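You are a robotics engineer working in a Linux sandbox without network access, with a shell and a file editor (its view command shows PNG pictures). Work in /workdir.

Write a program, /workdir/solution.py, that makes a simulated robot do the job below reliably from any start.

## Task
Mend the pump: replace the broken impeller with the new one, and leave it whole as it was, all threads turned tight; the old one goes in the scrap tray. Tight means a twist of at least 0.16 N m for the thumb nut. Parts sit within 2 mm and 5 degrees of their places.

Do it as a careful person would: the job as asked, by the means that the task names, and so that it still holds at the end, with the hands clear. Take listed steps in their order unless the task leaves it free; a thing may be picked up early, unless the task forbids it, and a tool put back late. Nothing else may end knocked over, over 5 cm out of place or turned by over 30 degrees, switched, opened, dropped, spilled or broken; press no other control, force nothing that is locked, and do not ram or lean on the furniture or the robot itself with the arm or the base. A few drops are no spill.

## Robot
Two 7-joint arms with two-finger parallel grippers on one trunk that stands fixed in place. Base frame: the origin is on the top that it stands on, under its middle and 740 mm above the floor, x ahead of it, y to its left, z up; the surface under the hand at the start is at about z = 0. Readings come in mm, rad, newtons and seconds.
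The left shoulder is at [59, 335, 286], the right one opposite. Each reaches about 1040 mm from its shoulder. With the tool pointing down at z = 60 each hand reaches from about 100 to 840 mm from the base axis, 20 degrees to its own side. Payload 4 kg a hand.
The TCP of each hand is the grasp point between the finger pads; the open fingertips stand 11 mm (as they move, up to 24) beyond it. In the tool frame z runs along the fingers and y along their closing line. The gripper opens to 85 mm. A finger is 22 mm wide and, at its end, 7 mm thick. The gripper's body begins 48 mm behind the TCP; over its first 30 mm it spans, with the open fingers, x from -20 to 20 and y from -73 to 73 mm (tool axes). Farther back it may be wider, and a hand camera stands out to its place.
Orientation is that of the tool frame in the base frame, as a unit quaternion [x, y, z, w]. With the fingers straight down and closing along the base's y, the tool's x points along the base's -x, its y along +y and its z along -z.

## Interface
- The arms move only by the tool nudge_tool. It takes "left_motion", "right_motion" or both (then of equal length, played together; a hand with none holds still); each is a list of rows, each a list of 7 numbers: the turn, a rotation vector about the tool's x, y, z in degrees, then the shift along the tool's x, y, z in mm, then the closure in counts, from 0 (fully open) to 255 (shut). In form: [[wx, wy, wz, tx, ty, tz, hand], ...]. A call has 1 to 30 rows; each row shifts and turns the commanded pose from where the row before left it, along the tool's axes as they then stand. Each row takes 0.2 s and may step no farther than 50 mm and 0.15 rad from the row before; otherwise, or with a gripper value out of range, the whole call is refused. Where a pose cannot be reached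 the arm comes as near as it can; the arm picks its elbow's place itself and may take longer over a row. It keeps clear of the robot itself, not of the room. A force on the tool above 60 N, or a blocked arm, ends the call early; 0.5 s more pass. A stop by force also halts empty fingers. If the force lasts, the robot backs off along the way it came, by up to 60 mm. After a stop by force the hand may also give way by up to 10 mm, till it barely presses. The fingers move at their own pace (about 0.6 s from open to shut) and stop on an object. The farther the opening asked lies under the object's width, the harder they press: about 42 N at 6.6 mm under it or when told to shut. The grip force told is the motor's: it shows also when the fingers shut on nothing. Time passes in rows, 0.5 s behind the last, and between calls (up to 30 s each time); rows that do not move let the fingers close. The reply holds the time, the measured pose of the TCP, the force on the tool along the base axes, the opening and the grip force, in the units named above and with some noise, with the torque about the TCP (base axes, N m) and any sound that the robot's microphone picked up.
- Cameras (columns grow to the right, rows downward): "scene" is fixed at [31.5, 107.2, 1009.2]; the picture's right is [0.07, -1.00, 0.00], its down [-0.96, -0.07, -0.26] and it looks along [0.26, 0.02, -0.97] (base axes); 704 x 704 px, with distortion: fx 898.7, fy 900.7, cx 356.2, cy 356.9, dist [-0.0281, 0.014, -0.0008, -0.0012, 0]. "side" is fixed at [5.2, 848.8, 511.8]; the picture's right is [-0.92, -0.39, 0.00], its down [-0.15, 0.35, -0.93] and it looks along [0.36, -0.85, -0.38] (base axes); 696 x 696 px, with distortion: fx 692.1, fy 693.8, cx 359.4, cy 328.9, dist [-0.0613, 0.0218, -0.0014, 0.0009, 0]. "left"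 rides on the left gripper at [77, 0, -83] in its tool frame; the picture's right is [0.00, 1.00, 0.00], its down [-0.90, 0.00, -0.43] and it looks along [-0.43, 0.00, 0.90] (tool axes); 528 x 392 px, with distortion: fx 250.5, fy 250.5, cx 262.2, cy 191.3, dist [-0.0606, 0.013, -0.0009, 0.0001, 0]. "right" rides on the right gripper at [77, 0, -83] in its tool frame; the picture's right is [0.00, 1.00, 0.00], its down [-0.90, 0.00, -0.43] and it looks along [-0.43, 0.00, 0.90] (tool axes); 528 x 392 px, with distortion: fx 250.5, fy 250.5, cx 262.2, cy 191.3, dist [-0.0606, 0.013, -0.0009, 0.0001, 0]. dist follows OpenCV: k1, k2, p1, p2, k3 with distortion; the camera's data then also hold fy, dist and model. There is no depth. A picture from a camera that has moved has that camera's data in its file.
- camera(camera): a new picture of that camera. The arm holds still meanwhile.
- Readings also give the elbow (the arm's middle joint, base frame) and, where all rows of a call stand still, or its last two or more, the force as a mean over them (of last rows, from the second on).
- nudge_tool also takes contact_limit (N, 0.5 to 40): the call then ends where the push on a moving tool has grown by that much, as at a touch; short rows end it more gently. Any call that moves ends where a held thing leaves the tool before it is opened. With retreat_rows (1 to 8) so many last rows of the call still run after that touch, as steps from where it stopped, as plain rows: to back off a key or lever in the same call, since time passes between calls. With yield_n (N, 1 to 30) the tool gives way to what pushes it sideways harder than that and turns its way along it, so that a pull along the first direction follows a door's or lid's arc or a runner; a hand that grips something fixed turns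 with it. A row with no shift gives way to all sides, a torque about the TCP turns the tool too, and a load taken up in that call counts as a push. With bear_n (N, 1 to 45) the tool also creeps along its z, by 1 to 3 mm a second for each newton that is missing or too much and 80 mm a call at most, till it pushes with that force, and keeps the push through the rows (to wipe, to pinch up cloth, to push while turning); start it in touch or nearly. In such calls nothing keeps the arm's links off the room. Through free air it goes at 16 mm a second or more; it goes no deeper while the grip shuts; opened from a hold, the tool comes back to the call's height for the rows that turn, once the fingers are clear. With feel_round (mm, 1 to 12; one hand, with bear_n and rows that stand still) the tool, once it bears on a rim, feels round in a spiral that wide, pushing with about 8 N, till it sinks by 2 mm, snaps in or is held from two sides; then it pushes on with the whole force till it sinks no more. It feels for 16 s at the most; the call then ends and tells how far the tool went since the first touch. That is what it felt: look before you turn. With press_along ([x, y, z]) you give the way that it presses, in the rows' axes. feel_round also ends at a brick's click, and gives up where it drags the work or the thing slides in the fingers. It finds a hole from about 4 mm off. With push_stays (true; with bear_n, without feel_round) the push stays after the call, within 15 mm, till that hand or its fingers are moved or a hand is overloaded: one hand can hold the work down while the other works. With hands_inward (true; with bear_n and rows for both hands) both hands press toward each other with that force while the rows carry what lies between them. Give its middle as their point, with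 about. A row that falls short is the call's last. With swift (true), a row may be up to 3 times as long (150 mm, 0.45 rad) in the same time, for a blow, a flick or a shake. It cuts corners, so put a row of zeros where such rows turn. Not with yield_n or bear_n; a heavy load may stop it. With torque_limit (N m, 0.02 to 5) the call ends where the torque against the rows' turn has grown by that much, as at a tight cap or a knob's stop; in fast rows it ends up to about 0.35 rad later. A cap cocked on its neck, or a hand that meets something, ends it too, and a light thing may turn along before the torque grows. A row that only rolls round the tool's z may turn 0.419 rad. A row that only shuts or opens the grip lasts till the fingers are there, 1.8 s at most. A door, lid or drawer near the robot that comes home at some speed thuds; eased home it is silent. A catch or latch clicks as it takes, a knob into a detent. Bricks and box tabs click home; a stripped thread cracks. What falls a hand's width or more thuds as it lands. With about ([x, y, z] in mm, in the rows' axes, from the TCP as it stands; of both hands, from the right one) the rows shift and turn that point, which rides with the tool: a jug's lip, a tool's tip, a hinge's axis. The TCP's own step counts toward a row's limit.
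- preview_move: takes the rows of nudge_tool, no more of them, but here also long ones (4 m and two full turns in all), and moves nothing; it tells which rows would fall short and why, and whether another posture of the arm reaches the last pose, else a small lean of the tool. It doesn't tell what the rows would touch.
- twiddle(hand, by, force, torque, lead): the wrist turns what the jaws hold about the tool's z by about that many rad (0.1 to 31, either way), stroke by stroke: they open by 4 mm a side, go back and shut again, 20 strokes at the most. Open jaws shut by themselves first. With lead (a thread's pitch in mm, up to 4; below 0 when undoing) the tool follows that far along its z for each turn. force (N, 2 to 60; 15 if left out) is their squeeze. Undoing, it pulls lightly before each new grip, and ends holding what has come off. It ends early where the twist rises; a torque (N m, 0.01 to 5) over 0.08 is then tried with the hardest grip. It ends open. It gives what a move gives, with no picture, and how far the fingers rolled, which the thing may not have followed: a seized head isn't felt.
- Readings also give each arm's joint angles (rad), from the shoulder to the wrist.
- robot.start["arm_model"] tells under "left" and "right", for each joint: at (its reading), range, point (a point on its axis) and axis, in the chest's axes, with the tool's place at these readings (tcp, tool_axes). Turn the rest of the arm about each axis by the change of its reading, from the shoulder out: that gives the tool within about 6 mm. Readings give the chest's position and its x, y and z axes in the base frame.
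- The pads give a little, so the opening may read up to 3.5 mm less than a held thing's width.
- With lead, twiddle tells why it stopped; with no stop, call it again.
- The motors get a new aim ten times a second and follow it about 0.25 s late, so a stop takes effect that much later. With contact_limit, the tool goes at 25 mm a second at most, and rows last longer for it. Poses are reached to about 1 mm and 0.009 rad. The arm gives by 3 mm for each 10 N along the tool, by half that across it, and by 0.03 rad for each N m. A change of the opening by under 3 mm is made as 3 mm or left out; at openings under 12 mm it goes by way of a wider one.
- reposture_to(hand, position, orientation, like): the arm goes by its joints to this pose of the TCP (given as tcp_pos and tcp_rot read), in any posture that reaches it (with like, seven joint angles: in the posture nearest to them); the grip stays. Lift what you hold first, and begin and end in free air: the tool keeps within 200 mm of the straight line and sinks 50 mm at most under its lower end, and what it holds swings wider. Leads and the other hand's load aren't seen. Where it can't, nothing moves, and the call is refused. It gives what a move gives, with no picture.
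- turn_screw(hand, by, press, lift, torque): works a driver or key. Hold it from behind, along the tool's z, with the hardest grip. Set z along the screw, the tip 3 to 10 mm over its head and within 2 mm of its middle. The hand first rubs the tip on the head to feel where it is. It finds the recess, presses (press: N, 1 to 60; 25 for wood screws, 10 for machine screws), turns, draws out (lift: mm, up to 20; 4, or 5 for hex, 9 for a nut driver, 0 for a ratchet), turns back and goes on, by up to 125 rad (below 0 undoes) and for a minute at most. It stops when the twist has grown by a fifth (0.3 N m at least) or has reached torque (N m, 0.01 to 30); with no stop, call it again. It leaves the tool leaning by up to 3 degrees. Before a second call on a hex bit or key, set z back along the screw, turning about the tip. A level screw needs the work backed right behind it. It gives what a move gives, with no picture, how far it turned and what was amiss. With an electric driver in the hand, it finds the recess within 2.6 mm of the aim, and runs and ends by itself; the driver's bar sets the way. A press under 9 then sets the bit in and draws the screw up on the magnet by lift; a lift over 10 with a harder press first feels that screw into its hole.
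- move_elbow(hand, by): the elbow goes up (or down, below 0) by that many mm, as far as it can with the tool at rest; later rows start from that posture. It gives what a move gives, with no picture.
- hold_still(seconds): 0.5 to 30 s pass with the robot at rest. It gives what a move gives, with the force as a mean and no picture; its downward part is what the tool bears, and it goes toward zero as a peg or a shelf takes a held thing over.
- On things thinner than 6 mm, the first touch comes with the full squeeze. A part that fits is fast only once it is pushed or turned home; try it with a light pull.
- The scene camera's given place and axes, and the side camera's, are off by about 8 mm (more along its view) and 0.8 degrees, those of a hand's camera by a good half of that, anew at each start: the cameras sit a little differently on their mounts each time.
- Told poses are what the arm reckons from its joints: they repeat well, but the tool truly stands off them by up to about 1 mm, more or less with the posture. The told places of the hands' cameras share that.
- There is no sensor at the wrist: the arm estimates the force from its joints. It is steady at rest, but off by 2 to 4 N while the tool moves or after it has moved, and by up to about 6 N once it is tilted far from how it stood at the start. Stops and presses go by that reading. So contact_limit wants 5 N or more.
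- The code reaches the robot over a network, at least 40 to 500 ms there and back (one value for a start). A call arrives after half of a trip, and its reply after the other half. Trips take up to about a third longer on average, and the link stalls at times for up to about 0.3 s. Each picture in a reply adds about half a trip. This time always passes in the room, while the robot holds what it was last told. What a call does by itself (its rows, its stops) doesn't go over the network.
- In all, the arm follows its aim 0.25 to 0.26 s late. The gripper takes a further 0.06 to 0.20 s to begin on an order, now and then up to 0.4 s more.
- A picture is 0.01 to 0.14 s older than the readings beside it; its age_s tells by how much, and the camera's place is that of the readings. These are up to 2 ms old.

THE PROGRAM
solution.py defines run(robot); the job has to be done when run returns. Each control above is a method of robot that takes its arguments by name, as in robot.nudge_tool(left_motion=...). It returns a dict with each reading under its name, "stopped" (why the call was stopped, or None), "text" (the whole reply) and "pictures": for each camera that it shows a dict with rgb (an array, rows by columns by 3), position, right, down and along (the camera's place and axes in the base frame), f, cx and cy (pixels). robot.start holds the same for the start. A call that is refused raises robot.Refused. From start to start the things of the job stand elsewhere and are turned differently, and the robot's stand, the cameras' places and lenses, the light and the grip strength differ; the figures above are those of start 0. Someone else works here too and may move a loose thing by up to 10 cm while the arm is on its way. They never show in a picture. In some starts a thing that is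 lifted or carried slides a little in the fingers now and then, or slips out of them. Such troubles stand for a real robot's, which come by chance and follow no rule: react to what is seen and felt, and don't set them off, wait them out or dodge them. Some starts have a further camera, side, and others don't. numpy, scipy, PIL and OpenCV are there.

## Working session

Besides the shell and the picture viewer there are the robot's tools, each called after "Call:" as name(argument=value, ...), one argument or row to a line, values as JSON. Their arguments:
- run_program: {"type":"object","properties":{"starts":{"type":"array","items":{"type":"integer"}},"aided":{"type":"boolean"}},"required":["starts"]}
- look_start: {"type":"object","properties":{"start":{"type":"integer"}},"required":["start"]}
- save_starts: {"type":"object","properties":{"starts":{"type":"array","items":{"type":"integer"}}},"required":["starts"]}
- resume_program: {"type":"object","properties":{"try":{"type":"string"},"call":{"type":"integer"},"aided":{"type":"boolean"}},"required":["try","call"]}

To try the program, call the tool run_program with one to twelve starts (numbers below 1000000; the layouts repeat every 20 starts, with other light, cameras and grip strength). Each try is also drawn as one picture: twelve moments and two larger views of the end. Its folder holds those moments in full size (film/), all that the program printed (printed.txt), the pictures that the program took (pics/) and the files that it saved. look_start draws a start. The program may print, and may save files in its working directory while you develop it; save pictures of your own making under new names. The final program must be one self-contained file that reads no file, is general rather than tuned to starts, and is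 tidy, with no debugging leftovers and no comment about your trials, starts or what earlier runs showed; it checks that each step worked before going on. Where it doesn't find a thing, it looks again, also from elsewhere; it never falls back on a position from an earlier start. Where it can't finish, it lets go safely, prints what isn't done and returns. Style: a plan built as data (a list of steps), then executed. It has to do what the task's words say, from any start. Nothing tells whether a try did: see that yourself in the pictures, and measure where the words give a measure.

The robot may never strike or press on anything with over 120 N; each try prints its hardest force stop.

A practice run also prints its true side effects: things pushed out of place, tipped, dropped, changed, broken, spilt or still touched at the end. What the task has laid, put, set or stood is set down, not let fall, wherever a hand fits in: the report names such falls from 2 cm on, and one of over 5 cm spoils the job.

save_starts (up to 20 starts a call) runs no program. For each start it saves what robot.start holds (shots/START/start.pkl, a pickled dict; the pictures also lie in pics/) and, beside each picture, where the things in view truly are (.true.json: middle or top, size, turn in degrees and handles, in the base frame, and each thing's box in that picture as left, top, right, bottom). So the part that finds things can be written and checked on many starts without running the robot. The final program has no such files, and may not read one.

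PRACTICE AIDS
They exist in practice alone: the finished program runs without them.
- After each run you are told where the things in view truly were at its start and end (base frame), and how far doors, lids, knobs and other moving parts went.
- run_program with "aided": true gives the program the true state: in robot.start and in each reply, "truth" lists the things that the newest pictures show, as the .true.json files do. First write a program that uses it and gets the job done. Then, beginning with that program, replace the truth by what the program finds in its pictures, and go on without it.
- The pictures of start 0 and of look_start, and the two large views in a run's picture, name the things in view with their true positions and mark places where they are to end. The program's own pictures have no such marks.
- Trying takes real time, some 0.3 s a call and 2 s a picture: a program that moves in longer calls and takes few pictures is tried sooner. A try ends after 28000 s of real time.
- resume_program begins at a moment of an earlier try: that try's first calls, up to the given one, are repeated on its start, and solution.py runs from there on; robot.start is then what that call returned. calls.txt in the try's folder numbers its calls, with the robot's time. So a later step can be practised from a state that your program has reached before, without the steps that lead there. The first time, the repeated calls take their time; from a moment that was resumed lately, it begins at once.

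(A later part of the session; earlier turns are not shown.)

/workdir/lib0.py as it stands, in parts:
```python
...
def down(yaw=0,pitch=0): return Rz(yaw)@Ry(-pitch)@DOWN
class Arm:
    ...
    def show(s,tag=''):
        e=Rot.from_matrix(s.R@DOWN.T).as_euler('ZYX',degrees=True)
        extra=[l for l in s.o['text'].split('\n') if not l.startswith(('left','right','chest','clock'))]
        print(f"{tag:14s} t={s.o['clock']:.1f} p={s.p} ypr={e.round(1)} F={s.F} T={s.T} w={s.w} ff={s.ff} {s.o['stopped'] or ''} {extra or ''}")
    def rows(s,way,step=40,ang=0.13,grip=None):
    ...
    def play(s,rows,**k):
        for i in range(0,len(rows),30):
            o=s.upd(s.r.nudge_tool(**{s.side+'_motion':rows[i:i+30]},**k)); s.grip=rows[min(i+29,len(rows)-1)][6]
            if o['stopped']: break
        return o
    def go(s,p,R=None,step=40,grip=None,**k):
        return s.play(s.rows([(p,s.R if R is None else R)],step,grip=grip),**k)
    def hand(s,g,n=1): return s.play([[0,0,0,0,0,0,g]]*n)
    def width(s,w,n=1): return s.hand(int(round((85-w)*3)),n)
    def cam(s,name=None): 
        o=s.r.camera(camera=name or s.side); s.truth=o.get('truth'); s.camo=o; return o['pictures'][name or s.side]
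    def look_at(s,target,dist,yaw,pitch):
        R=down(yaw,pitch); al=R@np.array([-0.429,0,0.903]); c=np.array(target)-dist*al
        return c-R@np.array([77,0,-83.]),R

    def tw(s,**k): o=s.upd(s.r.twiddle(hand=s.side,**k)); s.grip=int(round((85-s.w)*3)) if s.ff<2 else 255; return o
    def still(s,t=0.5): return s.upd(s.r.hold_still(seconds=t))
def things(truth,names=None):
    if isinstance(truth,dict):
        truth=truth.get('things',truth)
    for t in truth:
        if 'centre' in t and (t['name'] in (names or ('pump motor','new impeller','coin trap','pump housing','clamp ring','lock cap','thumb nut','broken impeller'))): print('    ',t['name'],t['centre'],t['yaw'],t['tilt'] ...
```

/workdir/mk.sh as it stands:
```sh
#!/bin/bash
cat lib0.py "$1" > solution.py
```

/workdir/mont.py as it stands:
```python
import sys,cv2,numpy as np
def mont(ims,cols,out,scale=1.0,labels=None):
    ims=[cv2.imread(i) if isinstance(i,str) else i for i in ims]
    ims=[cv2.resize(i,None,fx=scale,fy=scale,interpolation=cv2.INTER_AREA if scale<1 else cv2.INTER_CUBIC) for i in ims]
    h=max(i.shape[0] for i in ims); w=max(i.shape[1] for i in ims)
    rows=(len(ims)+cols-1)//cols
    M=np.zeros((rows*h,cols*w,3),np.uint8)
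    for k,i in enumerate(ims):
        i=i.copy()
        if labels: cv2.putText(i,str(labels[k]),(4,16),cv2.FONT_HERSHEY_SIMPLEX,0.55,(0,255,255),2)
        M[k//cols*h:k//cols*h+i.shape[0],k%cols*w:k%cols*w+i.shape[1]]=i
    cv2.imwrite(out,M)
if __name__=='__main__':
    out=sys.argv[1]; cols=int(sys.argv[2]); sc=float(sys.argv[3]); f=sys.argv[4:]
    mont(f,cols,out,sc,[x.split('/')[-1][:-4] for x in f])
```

Call:
run_program(
  starts=[0],
  aided=true,
)

```text
start 0: the program ran to its end; ended at 79 s after 28 calls; force stops 0; side effects: none; picture: runs/004_start0/film.png
truly, at the start (base frame, mm): pump motor middle [275.0, 33.0, 61.0], turned -75.0 degrees; new impeller middle [408.0, -134.0, 8.0], turned -175.0 degrees; coin trap middle [275.0, 33.0, 86.0], turned -75.0 degrees; pump housing middle [279.0, 17.0, 97.0], turned -75.0 degrees; clamp ring middle [272.0, 44.0, 116.0], turned -75.0 degrees; lock cap middle [275.0, 33.0, 94.0], turned -75.0 degrees; thumb nut middle [324.0, 20.0, 123.0], turned -75.0 degrees; thumb nut middle [262.0, 83.0, 123.0], turned -75.0 degrees; thumb nut middle [239.0, -3.0, 123.0], turned -75.0 degrees; broken impeller middle [275.0, 33.0, 79.0], turned -75.0 degrees; scrap tray top [285.0, 196.0, 4.0], turned -89.0 degrees; pump leaflet middle [589.0, 240.0, 133.0], turned -90.0 degrees; crown middle [415.0, 290.0, 9.0], turned -90.0 degrees; small tier middle [310.0, 295.0, 12.0], turned -90.0 degrees; scrap tray middle [285.0, 196.0, 11.0], turned -89.0 degrees; large tier middle [400.0, 410.0, 13.0], turned -90.0 degrees
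truly, at the end (base frame, mm): pump motor middle [275.0, 32.0, 61.0], turned -75.0 degrees; new impeller middle [408.0, -134.0, 8.0], turned -175.0 degrees; coin trap middle [275.0, 32.0, 86.0], turned -75.0 degrees; pump housing middle [279.0, 17.0, 97.0], turned -75.0 degrees; clamp ring middle [272.0, 44.0, 117.0], turned -75.0 degrees; lock cap middle [275.0, 32.0, 94.0], turned -75.0 degrees; thumb nut middle [324.0, 19.0, 123.0], turned -75.0 degrees; thumb nut middle [262.0, 82.0, 123.0], turned -75.0 degrees; thumb nut middle [238.0, -3.0, 124.0], turned -76.0 degrees; broken impeller middle [275.0, 32.0, 79.0], turned -75.0 degrees; scrap tray top [285.0, 196.0, 4.0], turned -89.0 degrees; scrap tray middle [285.0, 196.0, 11.0], turned -89.0 degrees; pump leaflet middle [589.0, 240.0, 133.0], turned -90.0 degrees; crown middle [415.0, 290.0, 9.0], turned -90.0 degrees; wheel disc middle [290.0, -295.0, 16.0], turned 14.0 degrees; small tier middle [310.0, 295.0, 12.0], turned -90.0 degrees
 pose now lies on the row's line, as far along as the tool got"]
still          t=25.8 p=[ 199.7 -130.    23.7] ypr=[0. 0. 0.] F=[-0.8 -1.3 -0.4] T=[ 0.32 -0.09  0.07] w=25.4 ff=0.1  
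zero row       t=26.7 p=[ 199.7 -130.    23.7] ypr=[0. 0. 0.] F=[-0.7 -1.3 -0.4] T=[ 0.32 -0.09  0.07] w=25.4 ff=0.1  
above          t=28.9 p=[ 199.2 -130.    40.2] ypr=[0. 0. 0.] F=[-0.1 -1.5 -2. ] T=[ 0.36 -0.08 -0.06] w=0.0 ff=31.2  
touch255       t=31.7 p=[ 200.2 -130.    23.8] ypr=[0. 0. 0.] F=[-0.4 -1.1 -1.5] T=[ 0.27 -0.15  0.11] w=0.0 ff=31.1 stopped in row 11 (right hand): the force on the tool changed by as much as was asked; the commanded pose now lies on the row's line, as far along as the tool got ["stopped in row 11 (right hand): the force on the tool changed by as much as was asked; the commanded pose now lies on the row's line, as far along as the tool got"]
still          t=32.9 p=[ 200.1 -129.9   23.8] ypr=[0. 0. 0.] F=[-0.5 -1.1 -1.9] T=[ 0.26 -0.13  0.12] w=0.0 ff=31.5  
zero row       t=33.8 p=[ 200.1 -129.9   23.8] ypr=[0. 0. 0.] F=[-0.6 -1.1 -1.9] T=[ 0.27 -0.13  0.11] w=0.0 ff=31.3  
over           t=36.9 p=[239.2  -2.6 199. ] ypr=[-0.1  0.3 -0.3] F=[ 1.  -0.4 -0.5] T=[ 0.06  0.07 -0.01] w=40.2 ff=0.2  
at             t=38.3 p=[238.9  -3.3 147.1] ypr=[-0.1 -0.1  0.2] F=[ 0.2 -0.3 -0.9] T=[ 0.2  -0.06  0.11] w=40.2 ff=0.0  
tw             t=78.9 p=[238.8  -3.4 149. ] ypr=[-0.3  0.1  0.3] F=[ 0.7 -1.5 -0.8] T=[0.26 0.13 0.11] w=35.1 ff=0.1  ['fingers rolled: -6.283', 'strokes: 4']
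clock: 78.9
left_tcp_pos: [403.2, 220.6, 321.6]
left_tcp_rot: [0.001, 1.0, 0.0, 0.0]
left_contact_force: [0.0, 0.1, 0.1]
left_mean force: [0.0, 0.14, 0.06]
left_torque: [-0.03, 0.01, 0.01]
left_grip_width: 85.0
left_finger_force: 0.0
left_joint angles: [-0.244, 0.178, -0.653, 1.656, 0.11, 1.346, 2.717]
left_elbow: [127.1, 353.0, 701.0]
right_tcp_pos: [238.8, -3.4, 149.0]
right_tcp_rot: [0.003, 1.0, 0.003, -0.001]
right_contact_force: [0.7, -1.5, -0.8]
right_mean force: [0.68, -1.47, -0.82]
right_torque: [0.26, 0.13, 0.11]
right_grip_width: 35.1
right_finger_force: 0.1
right_joint angles: [0.407, 0.538, -0.927, 1.97, 0.545, 0.901, 1.52]
right_elbow: [256.9, -254.1, 650.0]
chest position: [0.1, -0.1, 285.9]
chest axes: [[1.0, 0.0, 0.0], [0.0, 1.0, 0.0], [0.0, 0.0, 1.0]]
fingers rolled: -6.283
strokes: 4
     thumb nut [324.0, 19.0, 123.0] -75.0 0 [113.0, 134.0]
     thumb nut [262.0, 82.0, 123.0] -75.0 0 [113.0, 134.0]
     thumb nut [238.0, -3.0, 124.0] -76.0 0 [114.0, 135.0]
```

```bash
cd /workdir; cut -c1-130 runs/004_start0/printed.txt | head -20; python3 - <<'E'
import glob,cv2
from mont import *
f=sorted(glob.glob('runs/004_start0/pics/*right.png'))
f=[x for x in f if '000_' not in x]
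mont([cv2.rotate(cv2.imread(x),cv2.ROTATE_180)[40:300,130:400] for x in f],3,'v/b.png',2)
E
```

```text
<class 'list'> [{'name': 'pump motor', 'centre': [275.0, 33.0, 61.0], 'size': [170.0, 140.0, 121.0], 'yaw': -75.0, 'tilt': 0, 'foo
above          t=6.0 p=[ 199.6 -130.3   40.1] ypr=[0. 0. 0.] F=[ 0.9  0.  -0.3] T=[-0.01  0.03  0.09] w=85.0 ff=0.0  
touch0         t=10.3 p=[ 199.6 -130.    10.8] ypr=[0. 0. 0.] F=[ 0.3 -1.   0.1] T=[0.33 0.01 0.13] w=85.0 ff=0.4 stopped in row 1
still          t=11.5 p=[ 199.6 -130.1   10.8] ypr=[0. 0. 0.] F=[ 0.1 -1.   0.2] T=[0.31 0.   0.12] w=85.0 ff=0.4  
zero row       t=12.3 p=[ 199.6 -130.1   10.8] ypr=[0. 0. 0.] F=[ 0.1 -1.   0.2] T=[0.29 0.01 0.13] w=85.0 ff=0.1  
above          t=14.6 p=[ 200.2 -130.7   39.9] ypr=[0. 0. 0.] F=[-1.2 -2.1 -2.3] T=[ 0.45 -0.17  0.03] w=55.4 ff=0.1  
touch90        t=17.6 p=[ 200.6 -130.4   20.1] ypr=[0. 0. 0.] F=[ 0.3 -1.4 -0.5] T=[0.3  0.03 0.18] w=55.4 ff=0.1 stopped in row 1
still          t=18.8 p=[ 200.7 -130.2   20.1] ypr=[0. 0. 0.] F=[ 0.4 -1.5  0. ] T=[0.28 0.05 0.19] w=55.4 ff=0.2  
zero row       t=19.7 p=[ 200.7 -130.2   20.1] ypr=[0. 0. 0.] F=[ 0.4 -1.4  0. ] T=[0.28 0.04 0.19] w=55.4 ff=0.1  
above          t=21.9 p=[ 199.7 -130.4   40. ] ypr=[0. 0. 0.] F=[ 0.9 -0.9 -1.5] T=[ 0.22  0.06 -0.08] w=25.4 ff=0.1  
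touch180       t=24.7 p=[ 199.7 -130.    23.7] ypr=[0. 0. 0.] F=[-0.6 -1.3 -0.2] T=[ 0.32 -0.1   0.07] w=25.4 ff=0.2 stopped in ro
still          t=25.8 p=[ 199.7 -130.    23.7] ypr=[0. 0. 0.] F=[-0.8 -1.3 -0.4] T=[ 0.32 -0.09  0.07] w=25.4 ff=0.1  
zero row       t=26.7 p=[ 199.7 -130.    23.7] ypr=[0. 0. 0.] F=[-0.7 -1.3 -0.4] T=[ 0.32 -0.09  0.07] w=25.4 ff=0.1  
above          t=28.9 p=[ 199.2 -130.    40.2] ypr=[0. 0. 0.] F=[-0.1 -1.5 -2. ] T=[ 0.36 -0.08 -0.06] w=0.0 ff=31.2  
touch255       t=31.7 p=[ 200.2 -130.    23.8] ypr=[0. 0. 0.] F=[-0.4 -1.1 -1.5] T=[ 0.27 -0.15  0.11] w=0.0 ff=31.1 stopped in ro
still          t=32.9 p=[ 200.1 -129.9   23.8] ypr=[0. 0. 0.] F=[-0.5 -1.1 -1.9] T=[ 0.26 -0.13  0.12] w=0.0 ff=31.5  
zero row       t=33.8 p=[ 200.1 -129.9   23.8] ypr=[0. 0. 0.] F=[-0.6 -1.1 -1.9] T=[ 0.27 -0.13  0.11] w=0.0 ff=31.3  
over           t=36.9 p=[239.2  -2.6 199. ] ypr=[-0.1  0.3 -0.3] F=[ 1.  -0.4 -0.5] T=[ 0.06  0.07 -0.01] w=40.2 ff=0.2  
at             t=38.3 p=[238.9  -3.3 147.1] ypr=[-0.1 -0.1  0.2] F=[ 0.2 -0.3 -0.9] T=[ 0.2  -0.06  0.11] w=40.2 ff=0.0  
tw             t=78.9 p=[238.8  -3.4 149. ] ypr=[-0.3  0.1  0.3] F=[ 0.7 -1.5 -0.8] T=[0.26 0.13 0.11] w=35.1 ff=0.1  ['fingers ro
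```

View /workdir/v/b.png

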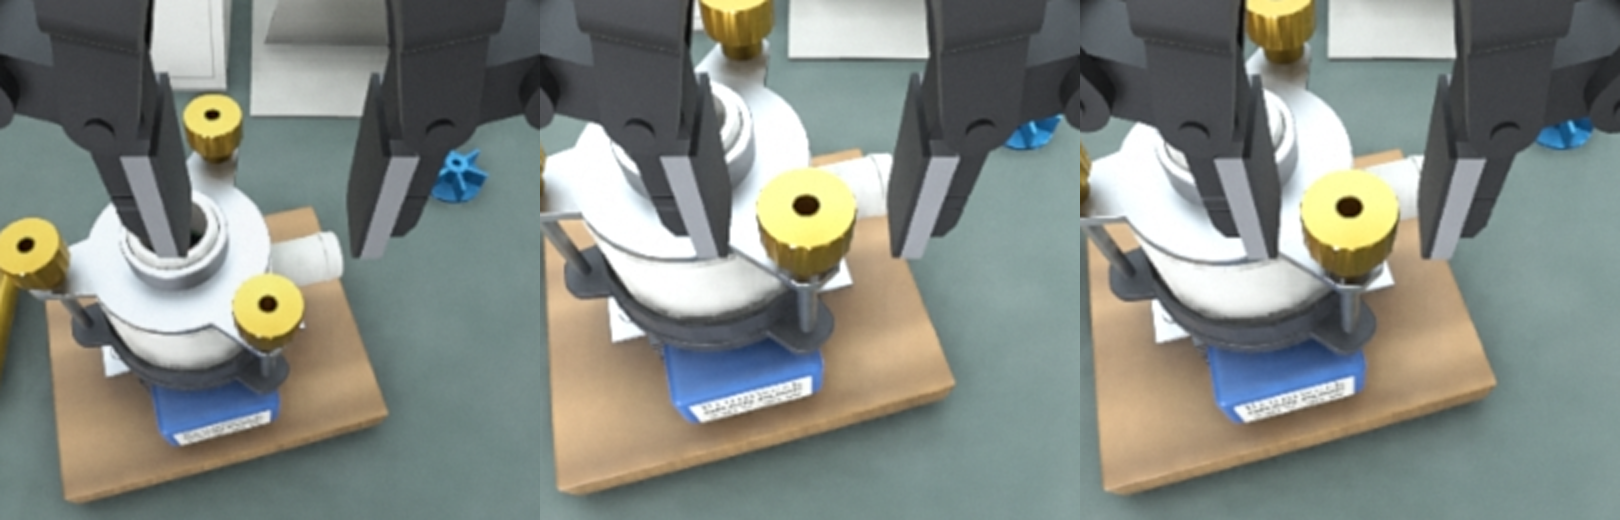

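```bash
cd /workdir; tail -3 runs/004_start0/calls.txt; python3 - <<'E'
s=open('lib0.py').read()
s=s.replace("if not l.startswith(('left','right','chest','clock'))]","if not l.startswith(('left','right','chest','clock','stopped'))]").replace("{s.o['stopped'] or ''}","{(s.o['stopped'] or '')[:75]}")
open('lib0.py','w').write(s)
E
cat > e3.py <<'E'
def run(robot):
    L=Arm(robot,'left'); R=Arm(robot,'right')
    for i in range(8):
        R.tw(by=-6.28,force=15,lead=-1.0); R.show('tw'); R.cam(); things(R.truth,['thumb nut'])
        if R.ff>2 or 'off' in R.o['text']: break
E
./mk.sh e3.py
```

```text
26 38.4 s camera
27 78.9 s twiddle
28 79.0 s camera
```

Call:
resume_program(
  try="004_start0",
  call=27,
  aided=true,
)

```text
start 0: the program ran to its end; ended at 284 s after 12 calls; force stops 0; side effects: dp nut2 is still touched; picture: runs/005_start0/film.png
truly, at the start (base frame, mm): pump motor middle [275.0, 33.0, 61.0], turned -75.0 degrees; new impeller middle [408.0, -134.0, 8.0], turned -175.0 degrees; coin trap middle [275.0, 33.0, 86.0], turned -75.0 degrees; pump housing middle [279.0, 17.0, 97.0], turned -75.0 degrees; clamp ring middle [272.0, 44.0, 116.0], turned -75.0 degrees; lock cap middle [275.0, 33.0, 94.0], turned -75.0 degrees; thumb nut middle [324.0, 20.0, 123.0], turned -75.0 degrees; thumb nut middle [262.0, 83.0, 123.0], turned -75.0 degrees; thumb nut middle [239.0, -3.0, 123.0], turned -75.0 degrees; broken impeller middle [275.0, 33.0, 79.0], turned -75.0 degrees; scrap tray top [285.0, 196.0, 4.0], turned -89.0 degrees; pump leaflet middle [589.0, 240.0, 133.0], turned -90.0 degrees; crown middle [415.0, 290.0, 9.0], turned -90.0 degrees; small tier middle [310.0, 295.0, 12.0], turned -90.0 degrees; scrap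 tray middle [285.0, 196.0, 11.0], turned -89.0 degrees; large tier middle [400.0, 410.0, 13.0], turned -90.0 degrees
truly, at the end (base frame, mm): pump motor middle [274.0, 32.0, 61.0], turned -75.0 degrees; new impeller middle [408.0, -134.0, 8.0], turned -175.0 degrees; coin trap middle [274.0, 32.0, 86.0], turned -75.0 degrees; pump housing middle [279.0, 16.0, 97.0], turned -75.0 degrees; clamp ring middle [271.0, 43.0, 117.0], turned -75.0 degrees; lock cap middle [274.0, 32.0, 94.0], turned -75.0 degrees; thumb nut middle [324.0, 19.0, 123.0], turned -75.0 degrees; thumb nut middle [261.0, 82.0, 123.0], turned -75.0 degrees; thumb nut middle [238.0, -4.0, 135.0], turned 34.0 degrees; broken impeller middle [274.0, 32.0, 79.0], turned -75.0 degrees; scrap tray top [285.0, 196.0, 4.0], turned -89.0 degrees; scrap tray middle [285.0, 196.0, 11.0], turned -89.0 degrees; pump leaflet middle [589.0, 240.0, 133.0], turned -90.0 degrees; crown middle [415.0, 290.0, 9.0], turned -90.0 degrees; wheel disc middle [290.0, -295.0, 16.0], turned 14.0 degrees; small tier middle [310.0, 295.0, 12.0], turned -90.0 degrees
tw             t=117.9 p=[238.5  -3.6 149.8] ypr=[-0.2  0.6  0.6] F=[-0.3 -1.2 -0.6] T=[ 0.21 -0.16  0.  ] w=35.1 ff=0.1  ['fingers rolled: -6.283', 'strokes: 4']
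     thumb nut [324.0, 19.0, 123.0] -75.0 0 [113.0, 134.0]
     thumb nut [262.0, 82.0, 123.0] -75.0 0 [113.0, 134.0]
     thumb nut [238.0, -3.0, 125.0] -76.0 0 [115.0, 136.0]
tw             t=157.4 p=[238.2  -3.9 151.4] ypr=[-0.3  0.6  0.7] F=[ 0.1 -1.7 -1.2] T=[ 0.25 -0.04  0.07] w=35.1 ff=0.0  ['fingers rolled: -6.283', 'strokes: 4']
     thumb nut [324.0, 19.0, 123.0] -75.0 0 [113.0, 134.0]
     thumb nut [262.0, 82.0, 123.0] -75.0 0 [113.0, 134.0]
     thumb nut [238.0, -4.0, 126.0] -76.0 0 [116.0, 137.0]
tw             t=196.6 p=[238.1  -3.9 152.3] ypr=[-0.3  0.8  0.7] F=[-0.7 -1.  -2.3] T=[ 0.32 -0.25  0.05] w=35.1 ff=0.2  ['fingers rolled: -6.283', 'strokes: 4']
     thumb nut [324.0, 19.0, 123.0] -75.0 0 [113.0, 134.0]
     thumb nut [261.0, 82.0, 123.0] -75.0 0 [113.0, 134.0]
     thumb nut [238.0, -4.0, 127.0] -76.0 0 [117.0, 138.0]
tw             t=235.8 p=[238.   -3.9 153.4] ypr=[-0.3  0.5  0.9] F=[ 0.6 -0.5 -1.8] T=[0.13 0.02 0.03] w=35.1 ff=0.1  ['fingers rolled: -6.283', 'strokes: 4']
     thumb nut [324.0, 19.0, 123.0] -75.0 0 [113.0, 134.0]
     thumb nut [261.0, 82.0, 123.0] -75.0 0 [113.0, 134.0]
     thumb nut [238.0, -4.0, 128.0] -76.0 0 [118.0, 139.0]
tw             t=274.9 p=[238.5  -3.9 154.7] ypr=[-0.5  0.3  1.1] F=[ 0.4 -2.3 -1.8] T=[ 0.34 -0.05  0.13] w=35.1 ff=0.1  ['fingers rolled: -6.283', 'strokes: 4']
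     thumb nut [324.0, 19.0, 123.0] -75.0 0 [113.0, 134.0]
     thumb nut [261.0, 82.0, 123.0] -75.0 0 [113.0, 134.0]
     thumb nut [238.0, -4.0, 129.0] -76.0 0 [119.0, 140.0]
tw             t=283.6 p=[238.4  -4.4 160. ] ypr=[109.6  -1.2   0. ] F=[-0.6 -0.2 -2.2] T=[ 0.17 -0.19  0.  ] w=23.0 ff=41.3 it has come off its thread and is still held ['fingers rolled: -1.92', 'strokes: 2']
     thumb nut [324.0, 19.0, 123.0] -75.0 0 [113.0, 134.0]
     thumb nut [261.0, 82.0, 123.0] -75.0 0 [113.0, 134.0]
     thumb nut [238.0, -4.0, 135.0] 34.0 2 [124.0, 146.0]
```

```bash
cd /workdir; tail -3 runs/005_start0/calls.txt; cat >> lib0.py <<'E'
def G(w): return int(round((85-w)*3))
def settle(A,p,Q,n=3,tol=0.2):
    for i in range(n):
        if np.linalg.norm(A.p-p)<tol and Rot.from_matrix(A.R.T@Q).magnitude()<0.003: break
        A.go(p,Q)
def strokes(A,n,sign,deg=180,wopen=33,**k):
    m=int(np.ceil(deg/23.9)); a=deg/m
    for i in range(n):
        rows=[[0,0,0,0,0,0,255]]+[[0,0,sign*a,0,0,sign*a/360,255]]*m+[[0,0,0,0,0,0,255],[0,0,0,0,0,0,G(wopen)]]+[[0,0,-sign*a,0,0,0,G(wopen)]]*m
        A.play(rows,**k); A.show('stroke')
def park(A,xy,z0,zsafe,wopen,Q=None):
    A.go([*A.p[:2],zsafe],step=15); A.go([*xy,zsafe],down() if Q is None else Q); A.go([*xy,z0+6]); A.go([*xy,z0-4],step=1.5,contact_limit=5); A.show('park'); A.width(wopen); A.go([*xy,zsafe])
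E
cat > e4.py <<'E'
def run(robot):
    L=Arm(robot,'left'); R=Arm(robot,'right')
    R.go([*R.p[:2],200]); R.go([239,-3,200],down()); R.cam()
    park(R,(200,-130),36,200,40)
    for xy,pk in (((323.7,18.8),(160,-130)),((261,82),(120,-130))):
        R.go([*xy,200],down(-90),grip=G(36)); R.go([*xy,147]); R.show('at'); settle(R,np.array([*xy,147]),down(-90)); R.show('settled')
        strokes(R,11,-1); R.cam(); things(R.truth,['thumb nut','pump motor'])
        R.go(R.p,down(-55))
        R.tw(by=-12,force=15,lead=-1.0); R.show('tw')
        park(R,pk,36,200,40)
    for yaw,pitch,d in [(0,-25,200),(0,0,170),(0,20,190)]:
        p,Q=R.look_at((275,33,100),d,yaw,pitch); R.go([*p[:2],max(p[2],220)],Q,grip=0); o=R.go(p,Q); R.cam()
    things(R.truth)
E
./mk.sh e4.py
```

```text
37 275.1 s camera
38 283.6 s twiddle
39 283.8 s camera
```

Call:
resume_program(
  try="005_start0",
  call=38,
  aided=true,
)

```text
start 0: the program ran to its end; ended at 541 s after 69 calls; force stops 0; side effects: none; picture: runs/006_start0/film.png
truly, at the start (base frame, mm): pump motor middle [275.0, 33.0, 61.0], turned -75.0 degrees; new impeller middle [408.0, -134.0, 8.0], turned -175.0 degrees; coin trap middle [275.0, 33.0, 86.0], turned -75.0 degrees; pump housing middle [279.0, 17.0, 97.0], turned -75.0 degrees; clamp ring middle [272.0, 44.0, 116.0], turned -75.0 degrees; lock cap middle [275.0, 33.0, 94.0], turned -75.0 degrees; thumb nut middle [324.0, 20.0, 123.0], turned -75.0 degrees; thumb nut middle [262.0, 83.0, 123.0], turned -75.0 degrees; thumb nut middle [239.0, -3.0, 123.0], turned -75.0 degrees; broken impeller middle [275.0, 33.0, 79.0], turned -75.0 degrees; scrap tray top [285.0, 196.0, 4.0], turned -89.0 degrees; pump leaflet middle [589.0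, 240.0, 133.0], turned -90.0 degrees; crown middle [415.0, 290.0, 9.0], turned -90.0 degrees; small tier middle [310.0, 295.0, 12.0], turned -90.0 degrees; scrap tray middle [285.0, 196.0, 11.0], turned -89.0 degrees; large tier middle [400.0, 410.0, 13.0], turned -90.0 degrees
truly, at the end (base frame, mm): pump motor middle [276.0, 34.0, 61.0], turned -73.0 degrees; new impeller middle [408.0, -134.0, 8.0], turned -175.0 degrees; coin trap middle [275.0, 34.0, 86.0], turned -73.0 degrees; pump housing middle [280.0, 19.0, 97.0], turned -73.0 degrees; clamp ring middle [272.0, 45.0, 117.0], turned -73.0 degrees; lock cap middle [276.0, 34.0, 94.0], turned -73.0 degrees; thumb nut middle [161.0, -129.0, 11.0], turned -20.0 degrees; thumb nut middle [121.0, -127.0, 11.0], turned -13.0 degrees; thumb nut middle [200.0, -130.0, 11.0], turned -75.0 degrees; scrap tray top [285.0, 196.0, 4.0], turned -89.0 degrees; scrap tray middle [285.0, 196.0, 11.0], turned -89.0 degrees; pump leaflet middle [589.0, 240.0, 133.0], turned -90.0 degrees; crown middle [415.0, 290.0, 9.0], turned -90.0 degrees; small tier middle [310.0, 295.0, 12.0], turned -90.0 degrees; switch knob middle [220.0, 315.0, 9.0], turned -20.0 degrees; large tier middle [400.0, 410.0, 13.0], turned -90.0 degrees
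60.4  81.5 147.7] ypr=[-90.2   0.1  -0.2] F=[ 0.1 -1.9 -0.1] T=[ 0.36 -0.08  0.1 ] w=33.1 ff=0.0  
stroke         t=434.3 p=[260.4  81.5 147.9] ypr=[-90.2   0.    0. ] F=[-0.5 -2.1 -2.3] T=[ 0.44 -0.25  0.15] w=33.1 ff=0.1  
stroke         t=440.7 p=[260.6  81.7 148.7] ypr=[-90.2   0.4   0.1] F=[ 0.2 -2.2 -0.6] T=[ 0.4  -0.13  0.17] w=33.1 ff=0.1  
stroke         t=447.2 p=[259.8  81.7 150.4] ypr=[-90.2   0.2   0.1] F=[-0.2  0.5 -1.9] T=[ 0.02 -0.16  0.08] w=33.1 ff=0.1  
stroke         t=453.3 p=[260.2  82.  151.1] ypr=[-90.2   0.5  -0.3] F=[ 0.  -0.4 -2.6] T=[ 0.09 -0.19  0.09] w=33.1 ff=0.0  
stroke         t=459.8 p=[260.3  82.  151.5] ypr=[-90.3   0.3  -0. ] F=[ 1.2 -2.  -2. ] T=[0.43 0.1  0.14] w=33.1 ff=0.0  
stroke         t=466.1 p=[261.2  81.4 152.2] ypr=[-90.2   0.3  -0. ] F=[-0.7 -1.8 -2. ] T=[ 0.38 -0.22  0.02] w=33.1 ff=0.0  
stroke         t=472.4 p=[260.4  81.8 153. ] ypr=[-90.3   0.3  -0.3] F=[-0.6 -2.6 -1.4] T=[ 0.48 -0.23  0.05] w=33.1 ff=0.1  
stroke         t=478.4 p=[260.8  81.8 153.9] ypr=[-90.2   0.2  -0.2] F=[ 1.4 -0.3 -1.2] T=[0.18 0.05 0.2 ] w=33.1 ff=0.0  
stroke         t=484.7 p=[260.9  81.7 155.1] ypr=[-90.3   0.5  -0.2] F=[ 0.6 -1.  -1.4] T=[ 0.25 -0.02  0.09] w=33.1 ff=0.0  
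stroke         t=490.8 p=[261.   81.7 156. ] ypr=[-90.1   0.2   0.1] F=[ 0.6 -0.5 -0.7] T=[ 0.17 -0.03  0.13] w=33.1 ff=0.1  
     pump motor [276.0, 34.0, 61.0] -73.0 0 [0.0, 121.0]
     thumb nut [161.0, -129.0, 11.0] -20.0 0 [0.0, 21.0]
     thumb nut [261.0, 82.0, 129.0] 106.0 0 [118.0, 139.0]
     thumb nut [200.0, -130.0, 11.0] -75.0 0 [0.0, 21.0]
tw             t=517.7 p=[260.9  83.3 161.1] ypr=[94.8 -0.4 -0.1] F=[ 0.8 -0.1 -0.8] T=[ 0.12 -0.05  0.05] w=23.0 ff=41.9 it has come off its thread and is still held ['fingers rolled: -5.76', 'strokes: 3']
park           t=529.9 p=[ 121.  -126.3   64.9] ypr=[-0.1  0.1 -0.9] F=[-0.5 -2.3 -2.6] T=[ 0.38 -0.16  0.21] w=23.0 ff=41.9  
     pump motor [276.0, 34.0, 61.0] -73.0 0 [0.0, 121.0]
     new impeller [408.0, -134.0, 8.0] -175.0 0 [0.0, 16.0]
     coin trap [275.0, 34.0, 86.0] -73.0 0 [66.0, 105.0]
     pump housing [280.0, 19.0, 97.0] -73.0 0 [66.0, 127.0]
     clamp ring [272.0, 45.0, 117.0] -73.0 0 [109.0, 124.0]
     lock cap [276.0, 34.0, 94.0] -73.0 0 [87.0, 100.0]
     thumb nut [161.0, -129.0, 11.0] -20.0 0 [0.0, 21.0]
     thumb nut [121.0, -127.0, 11.0] -13.0 0 [0.0, 21.0]
     thumb nut [200.0, -130.0, 11.0] -75.0 0 [0.0, 21.0]
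     broken impeller [276.0, 34.0, 79.0] -73.0 0 [71.0, 87.0]
```

```bash
cd /workdir; cut -c1-200 runs/006_start0/printed.txt | head -26; python3 - <<'E'
import glob,cv2
from mont import *
f=sorted(glob.glob('runs/006_start0/pics/*right.png'))
f=[x for x in f if '000_' not in x]
mont([cv2.rotate(cv2.imread(x),cv2.ROTATE_180)[70:320,130:400] for x in f[-6:]],3,'v/b.png',2.2)
E
```

```text
park           t=294.4 p=[ 199.8 -129.7   35.8] ypr=[-0.1  0.3 -0. ] F=[ 0.4 -0.8 -0.8] T=[ 0.26 -0.07  0.13] w=23.0 ff=41.6 stopped in row 6 (right hand): the force on the tool changed by as much as 
at             t=301.5 p=[323.4  20.1 146.7] ypr=[-90.1  -0.2  -0.2] F=[1.3 0.1 0.4] T=[0.09 0.04 0.13] w=36.3 ff=0.1  
settled        t=304.3 p=[324.3  19.5 146.5] ypr=[-89.7  -0.2  -0.2] F=[ 1.5 -0.9  0. ] T=[0.2  0.1  0.17] w=36.3 ff=0.1  
stroke         t=311.1 p=[324.3  19.3 147.8] ypr=[-89.8   0.   -0.2] F=[ 1.   1.1 -0.4] T=[-0.16  0.05  0.16] w=33.1 ff=0.2  
stroke         t=317.3 p=[324.3  20.  148.6] ypr=[-90.    0.   -0.3] F=[ 0.3 -1.7 -0.2] T=[ 0.37 -0.14  0.21] w=33.1 ff=0.2  
stroke         t=323.6 p=[324.   19.8 149.6] ypr=[-90.2  -0.2  -0.4] F=[ 1.5 -1.2 -0.5] T=[0.28 0.05 0.02] w=33.1 ff=0.2  
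stroke         t=329.8 p=[323.8  19.8 149.8] ypr=[-89.8  -0.2  -0.4] F=[ 0.5 -2.3 -0.2] T=[ 0.32 -0.08  0.15] w=33.1 ff=0.1  
stroke         t=336.3 p=[323.9  19.6 150.8] ypr=[-90.2   0.1  -0.1] F=[ 0.6 -0.7 -1.2] T=[0.16 0.   0.06] w=33.1 ff=0.0  
stroke         t=342.8 p=[324.   19.9 151.6] ypr=[-89.8  -0.1  -0.4] F=[ 0.1 -1.4 -1.4] T=[ 0.3  -0.17  0.15] w=33.1 ff=0.0  
stroke         t=349.0 p=[323.8  19.2 152.4] ypr=[-90.   -0.2  -0.3] F=[-0.1 -1.4 -1.7] T=[ 0.3  -0.12  0.19] w=33.1 ff=0.1  
stroke         t=355.1 p=[324.1  19.9 153.6] ypr=[-89.8  -0.2  -0.3] F=[ 1.5  0.2 -0.7] T=[0.11 0.06 0.06] w=33.1 ff=0.1  
stroke         t=361.1 p=[323.2  19.9 153.6] ypr=[-90.   -0.2  -0.1] F=[-0.9 -1.2 -1.4] T=[ 0.3  -0.24  0.24] w=33.1 ff=0.1  
stroke         t=367.5 p=[323.4  19.7 154.4] ypr=[-89.8  -0.1  -0.2] F=[-1.3 -1.3 -0.8] T=[ 0.37 -0.32  0.11] w=33.1 ff=0.0  
stroke         t=373.6 p=[323.9  19.6 155.7] ypr=[-89.8  -0.3  -0.2] F=[-0.2 -2.  -0.8] T=[ 0.43 -0.12  0.04] w=33.1 ff=0.0  
     pump motor [278.0, 32.0, 61.0] -75.0 0 [0.0, 121.0]
     thumb nut [327.0, 18.0, 129.0] 104.0 0 [118.0, 139.0]
     thumb nut [265.0, 81.0, 123.0] -75.0 0 [113.0, 134.0]
     thumb nut [200.0, -130.0, 11.0] -75.0 0 [0.0, 21.0]
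tw             t=400.7 p=[326.9  18.4 161. ] ypr=[85.   0.2  0.1] F=[-0.8  0.3 -2.3] T=[ 0.07 -0.2   0.19] w=23.8 ff=41.6 it has come off its thread and is still held ['fingers rolled: -5.585', 'strok
park           t=411.1 p=[ 161.  -129.2   37.3] ypr=[ 0.2  0.2 -0.1] F=[-0.6 -1.1 -1.9] T=[ 0.29 -0.27  0.15] w=23.8 ff=41.6 stopped in row 6 (right hand): the force on the tool changed by as much as 
at             t=418.2 p=[261.   82.5 147.1] ypr=[-90.   -0.6  -0.2] F=[ 0.4 -2.   0.2] T=[ 0.37 -0.12  0.13] w=36.3 ff=0.1  
settled        t=421.1 p=[260.4  81.8 146.9] ypr=[-90.    0.   -0.2] F=[-0.1 -1.4  0.2] T=[ 0.32 -0.14  0.18] w=36.3 ff=0.0  
stroke         t=428.1 p=[260.4  81.5 147.7] ypr=[-90.2   0.1  -0.2] F=[ 0.1 -1.9 -0.1] T=[ 0.36 -0.08  0.1 ] w=33.1 ff=0.0  
stroke         t=434.3 p=[260.4  81.5 147.9] ypr=[-90.2   0.    0. ] F=[-0.5 -2.1 -2.3] T=[ 0.44 -0.25  0.15] w=33.1 ff=0.1  
stroke         t=440.7 p=[260.6  81.7 148.7] ypr=[-90.2   0.4   0.1] F=[ 0.2 -2.2 -0.6] T=[ 0.4  -0.13  0.17] w=33.1 ff=0.1  
stroke         t=447.2 p=[259.8  81.7 150.4] ypr=[-90.2   0.2   0.1] F=[-0.2  0.5 -1.9] T=[ 0.02 -0.16  0.08] w=33.1 ff=0.1  
```

View /workdir/v/b.png

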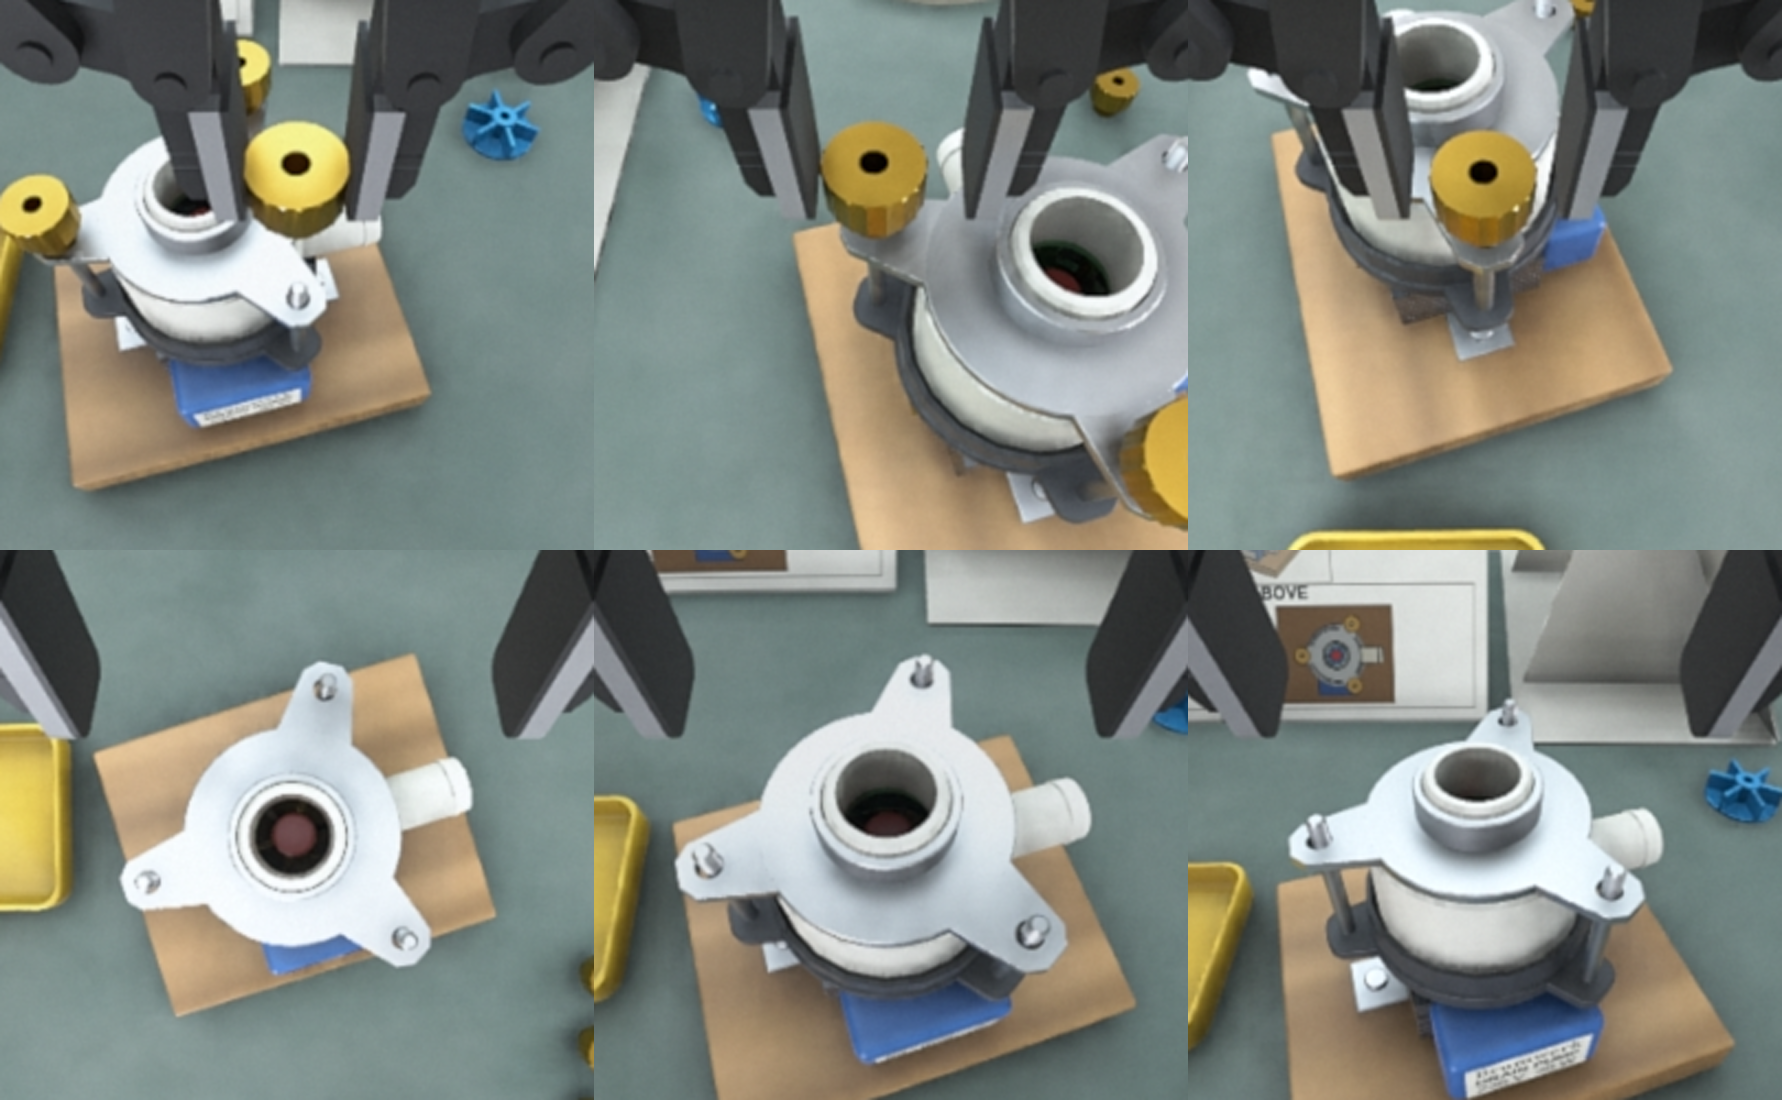

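```bash
cd /workdir; tail -2 runs/006_start0/calls.txt; cat >> lib0.py <<'E'
def tip(w): return 10.8+0.925*(np.sqrt(57.15**2-(37.6-(85-w)/2)**2)-43.04)
def views(R,c,vs=[(0,-25,150),(0,10,160),(-70,10,160)],zs=200):
    for yaw,pitch,d in vs:
        p,Q=R.look_at(c,d,yaw,pitch); R.go([*R.p[:2],max(R.p[2],zs)]); R.go([*p[:2],max(p[2],zs)],Q,grip=0); o=R.go(p,Q); R.cam()
    R.go([*R.p[:2],max(R.p[2],zs)])
def find(truth,name):
    return [t for t in truth if t['name']==name and 'centre' in t][0]
E
cat > e5.py <<'E'
def run(robot):
    L=Arm(robot,'left'); R=Arm(robot,'right')
    L.go([400,330,330],down())
    c=np.array([275.7,34])
    for name,w,ztip,zfoot,pk,yaw in (('ring',40,114.5,109,(170,170),0),('housing',32,113,66,(400,50),0),('trap',58,92,66,(400,160),17)):
        z=ztip+tip(w)
        R.go([*c,200],down(yaw),grip=G(w+12)); R.go([*c,z+15]); R.go([*c,z],step=3,contact_limit=8); R.show(name); R.hand(255); R.show('grip'); R.cam()
        R.go([*c,z+20],step=2); R.show('lift'); R.go([*c,230],step=10); R.cam(); R.still(); R.show('up')
        print(robot.preview_move(right_motion=R.rows([([*pk,230],down(yaw)),([*pk,z-zfoot],down(yaw))],step=45))['text'])
        park(R,pk,z-zfoot,230,w+12,down(yaw))
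        views(R,(*pk,20),[(0,-25,150),(0,10,160)],zs=120)
        R.go([*R.p[:2],220])
        views(R,(*c,90),[(0,-25,170),(0,10,170),(-70,10,170)])
    things(R.truth)
E
./mk.sh e5.py
```

```text
106 541.1 s nudge_tool
107 541.3 s camera
```

Call:
resume_program(
  try="006_start0",
  call=106,
  aided=true,
)

```text
start 0: the program ran to its end; ended at 685 s after 118 calls; force stops 0; side effects: none; picture: runs/007_start0/film.png
truly, at the start (base frame, mm): pump motor middle [275.0, 33.0, 61.0], turned -75.0 degrees; new impeller middle [408.0, -134.0, 8.0], turned -175.0 degrees; coin trap middle [275.0, 33.0, 86.0], turned -75.0 degrees; pump housing middle [279.0, 17.0, 97.0], turned -75.0 degrees; clamp ring middle [272.0, 44.0, 116.0], turned -75.0 degrees; lock cap middle [275.0, 33.0, 94.0], turned -75.0 degrees; thumb nut middle [324.0, 20.0, 123.0], turned -75.0 degrees; thumb nut middle [262.0, 83.0, 123.0], turned -75.0 degrees; thumb nut middle [239.0, -3.0, 123.0], turned -75.0 degrees; broken impeller middle [275.0, 33.0, 79.0], turned -75.0 degrees; scrap tray top [285.0, 196.0, 4.0], turned -89.0 degrees; pump leaflet middle [589.0, 240.0, 133.0], turned -90.0 degrees; crown middle [415.0, 290.0, 9.0], turned -90.0 degrees; small tier middle [310.0, 295.0, 12.0], turned -90.0 degrees; scrap tray middle [285.0, 196.0, 11.0], turned -89.0 degrees; large tier middle [400.0, 410.0, 13.0], turned -90.0 degrees
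truly, at the end (base frame, mm): pump motor middle [276.0, 34.0, 61.0], turned -73.0 degrees; new impeller middle [408.0, -134.0, 8.0], turned -175.0 degrees; coin trap middle [400.0, 160.0, 20.0], turned -73.0 degrees; pump housing middle [403.0, 34.0, 31.0], turned -74.0 degrees; clamp ring middle [167.0, 181.0, 8.0], turned -73.0 degrees; lock cap middle [276.0, 34.0, 94.0], turned -73.0 degrees; thumb nut middle [161.0, -129.0, 11.0], turned -20.0 degrees; thumb nut middle [121.0, -127.0, 11.0], turned -13.0 degrees; thumb nut middle [200.0, -130.0, 11.0], turned -75.0 degrees; broken impeller middle [276.0, 34.0, 79.0], turned -73.0 degrees; scrap tray top [285.0, 196.0, 4.0], turned -89.0 degrees; scrap tray middle [285.0, 196.0, 11.0], turned -89.0 degrees; small tier middle [310.0, 295.0, 12.0], turned -90.0 degrees; pump leaflet middle [589.0, 240.0, 133.0], turned -90.0 degrees; crown middle [415.0, 290.0, 9.0], turned -90.0 degrees; large tier middle [400.0, 410.0, 13.0], turned -90.0 degrees
-1.1 -0.7] T=[0.13 0.   0.17] w=41.0 ff=41.7  
lift           t=551.4 p=[275.7  33.5 157. ] ypr=[ 0.5 -0.1 -0. ] F=[ 0.  -0.4 -1.3] T=[ 0.17 -0.13  0.1 ] w=41.0 ff=42.1  
up             t=555.1 p=[275.3  35.1 229.6] ypr=[ 0.5 -0.1 -0. ] F=[ 1.7 -0.8 -2.8] T=[ 0.09  0.05 -0.04] w=41.0 ff=41.9  
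every row is in reach
park           t=561.7 p=[170.5 169.9  27.7] ypr=[0. 0. 0.] F=[ 0.5 -1.5 -1.9] T=[ 0.14 -0.15  0.21] w=41.0 ff=41.5 stopped in row 7 (right hand): the force on the tool changed by as much as  
housing        t=593.5 p=[276.3  34.  135.9] ypr=[ 0.3 -0.3 -0. ] F=[-0.2 -0.3 -1.2] T=[ 0.11 -0.17  0.18] w=44.9 ff=0.0  
grip           t=594.7 p=[276.3  34.  136.1] ypr=[ 0.2 -0.2  0.1] F=[-0.2 -0.3 -0.9] T=[ 0.16 -0.13  0.16] w=33.1 ff=41.9  
lift           t=597.6 p=[275.5  34.6 156. ] ypr=[ 0.2 -0.2 -0. ] F=[ 0.9 -0.8 -1. ] T=[0.2  0.05 0.15] w=33.1 ff=41.8  
up             t=601.4 p=[275.8  33.7 229.8] ypr=[ 0.2 -0.2 -0. ] F=[-0.3 -1.5 -1.5] T=[ 0.31 -0.17  0.  ] w=33.1 ff=41.2  
every row is in reach
park           t=607.5 p=[399.6  49.5  70.2] ypr=[-0.1 -0.  -0.1] F=[ 1.5 -1.7 -0.3] T=[0.24 0.07 0.13] w=32.8 ff=41.8 stopped in row 7 (right hand): the force on the tool changed by as much as  
trap           t=641.2 p=[276.2  33.4 111.4] ypr=[16.9  0.1  0.1] F=[ 2.7 -2.2  0.7] T=[0.12 0.19 0.14] w=70.6 ff=0.1  
grip           t=642.7 p=[275.8  33.7 111.4] ypr=[16.9  0.1  0.2] F=[1.4 0.3 0.1] T=[0.07 0.11 0.15] w=58.1 ff=41.7  
lift           t=645.6 p=[276.   34.  130.9] ypr=[16.9  0.1  0.2] F=[ 0.6  0.2 -0.1] T=[ 0.05 -0.18  0.01] w=58.1 ff=41.5  
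up             t=649.7 p=[275.6  34.9 230. ] ypr=[16.9  0.1  0.2] F=[ 0.8 -2.2 -1.7] T=[0.31 0.   0.07] w=58.1 ff=41.1  
every row is in reach
park           t=656.4 p=[400.4 160.2  45.5] ypr=[16.9  0.  -0.2] F=[ 0.6 -0.7  0.8] T=[ 0.25 -0.14  0.08] w=58.1 ff=41.3 stopped in row 8 (right hand): the force on the tool changed by as much as  
     pump motor [276.0, 34.0, 61.0] -73.0 0 [0.0, 121.0]
     new impeller [408.0, -134.0, 8.0] -175.0 0 [0.0, 16.0]
     coin trap [400.0, 160.0, 20.0] -73.0 0 [0.0, 39.0]
     pump housing [403.0, 34.0, 31.0] -74.0 0 [0.0, 61.0]
     clamp ring [167.0, 181.0, 8.0] -73.0 0 [0.0, 15.0]
     lock cap [276.0, 34.0, 94.0] -73.0 0 [87.0, 100.0]
     thumb nut [161.0, -129.0, 11.0] -20.0 0 [0.0, 21.0]
     thumb nut [121.0, -127.0, 11.0] -13.0 0 [0.0, 21.0]
     thumb nut [200.0, -130.0, 11.0] -75.0 0 [0.0, 21.0]
     broken impeller [276.0, 34.0, 79.0] -73.0 0 [71.0, 87.0]
```

```bash
cd /workdir; python3 - <<'E'
import glob,cv2
from mont import *
f=sorted(glob.glob('runs/007_start0/pics/*right.png'))
print(len(f))
f=f[-21:]
mont([cv2.rotate(cv2.imread(x),cv2.ROTATE_180)[60:320,130:400] for x in f[:14]],5,'v/a.png',1.45,[x[-13:-10] for x in f])
mont([cv2.rotate(cv2.imread(x),cv2.ROTATE_180)[80:300,150:380] for x in f[14:15]+f[16:]],3,'v/b.png',2.7)
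E
```

```text
21
```

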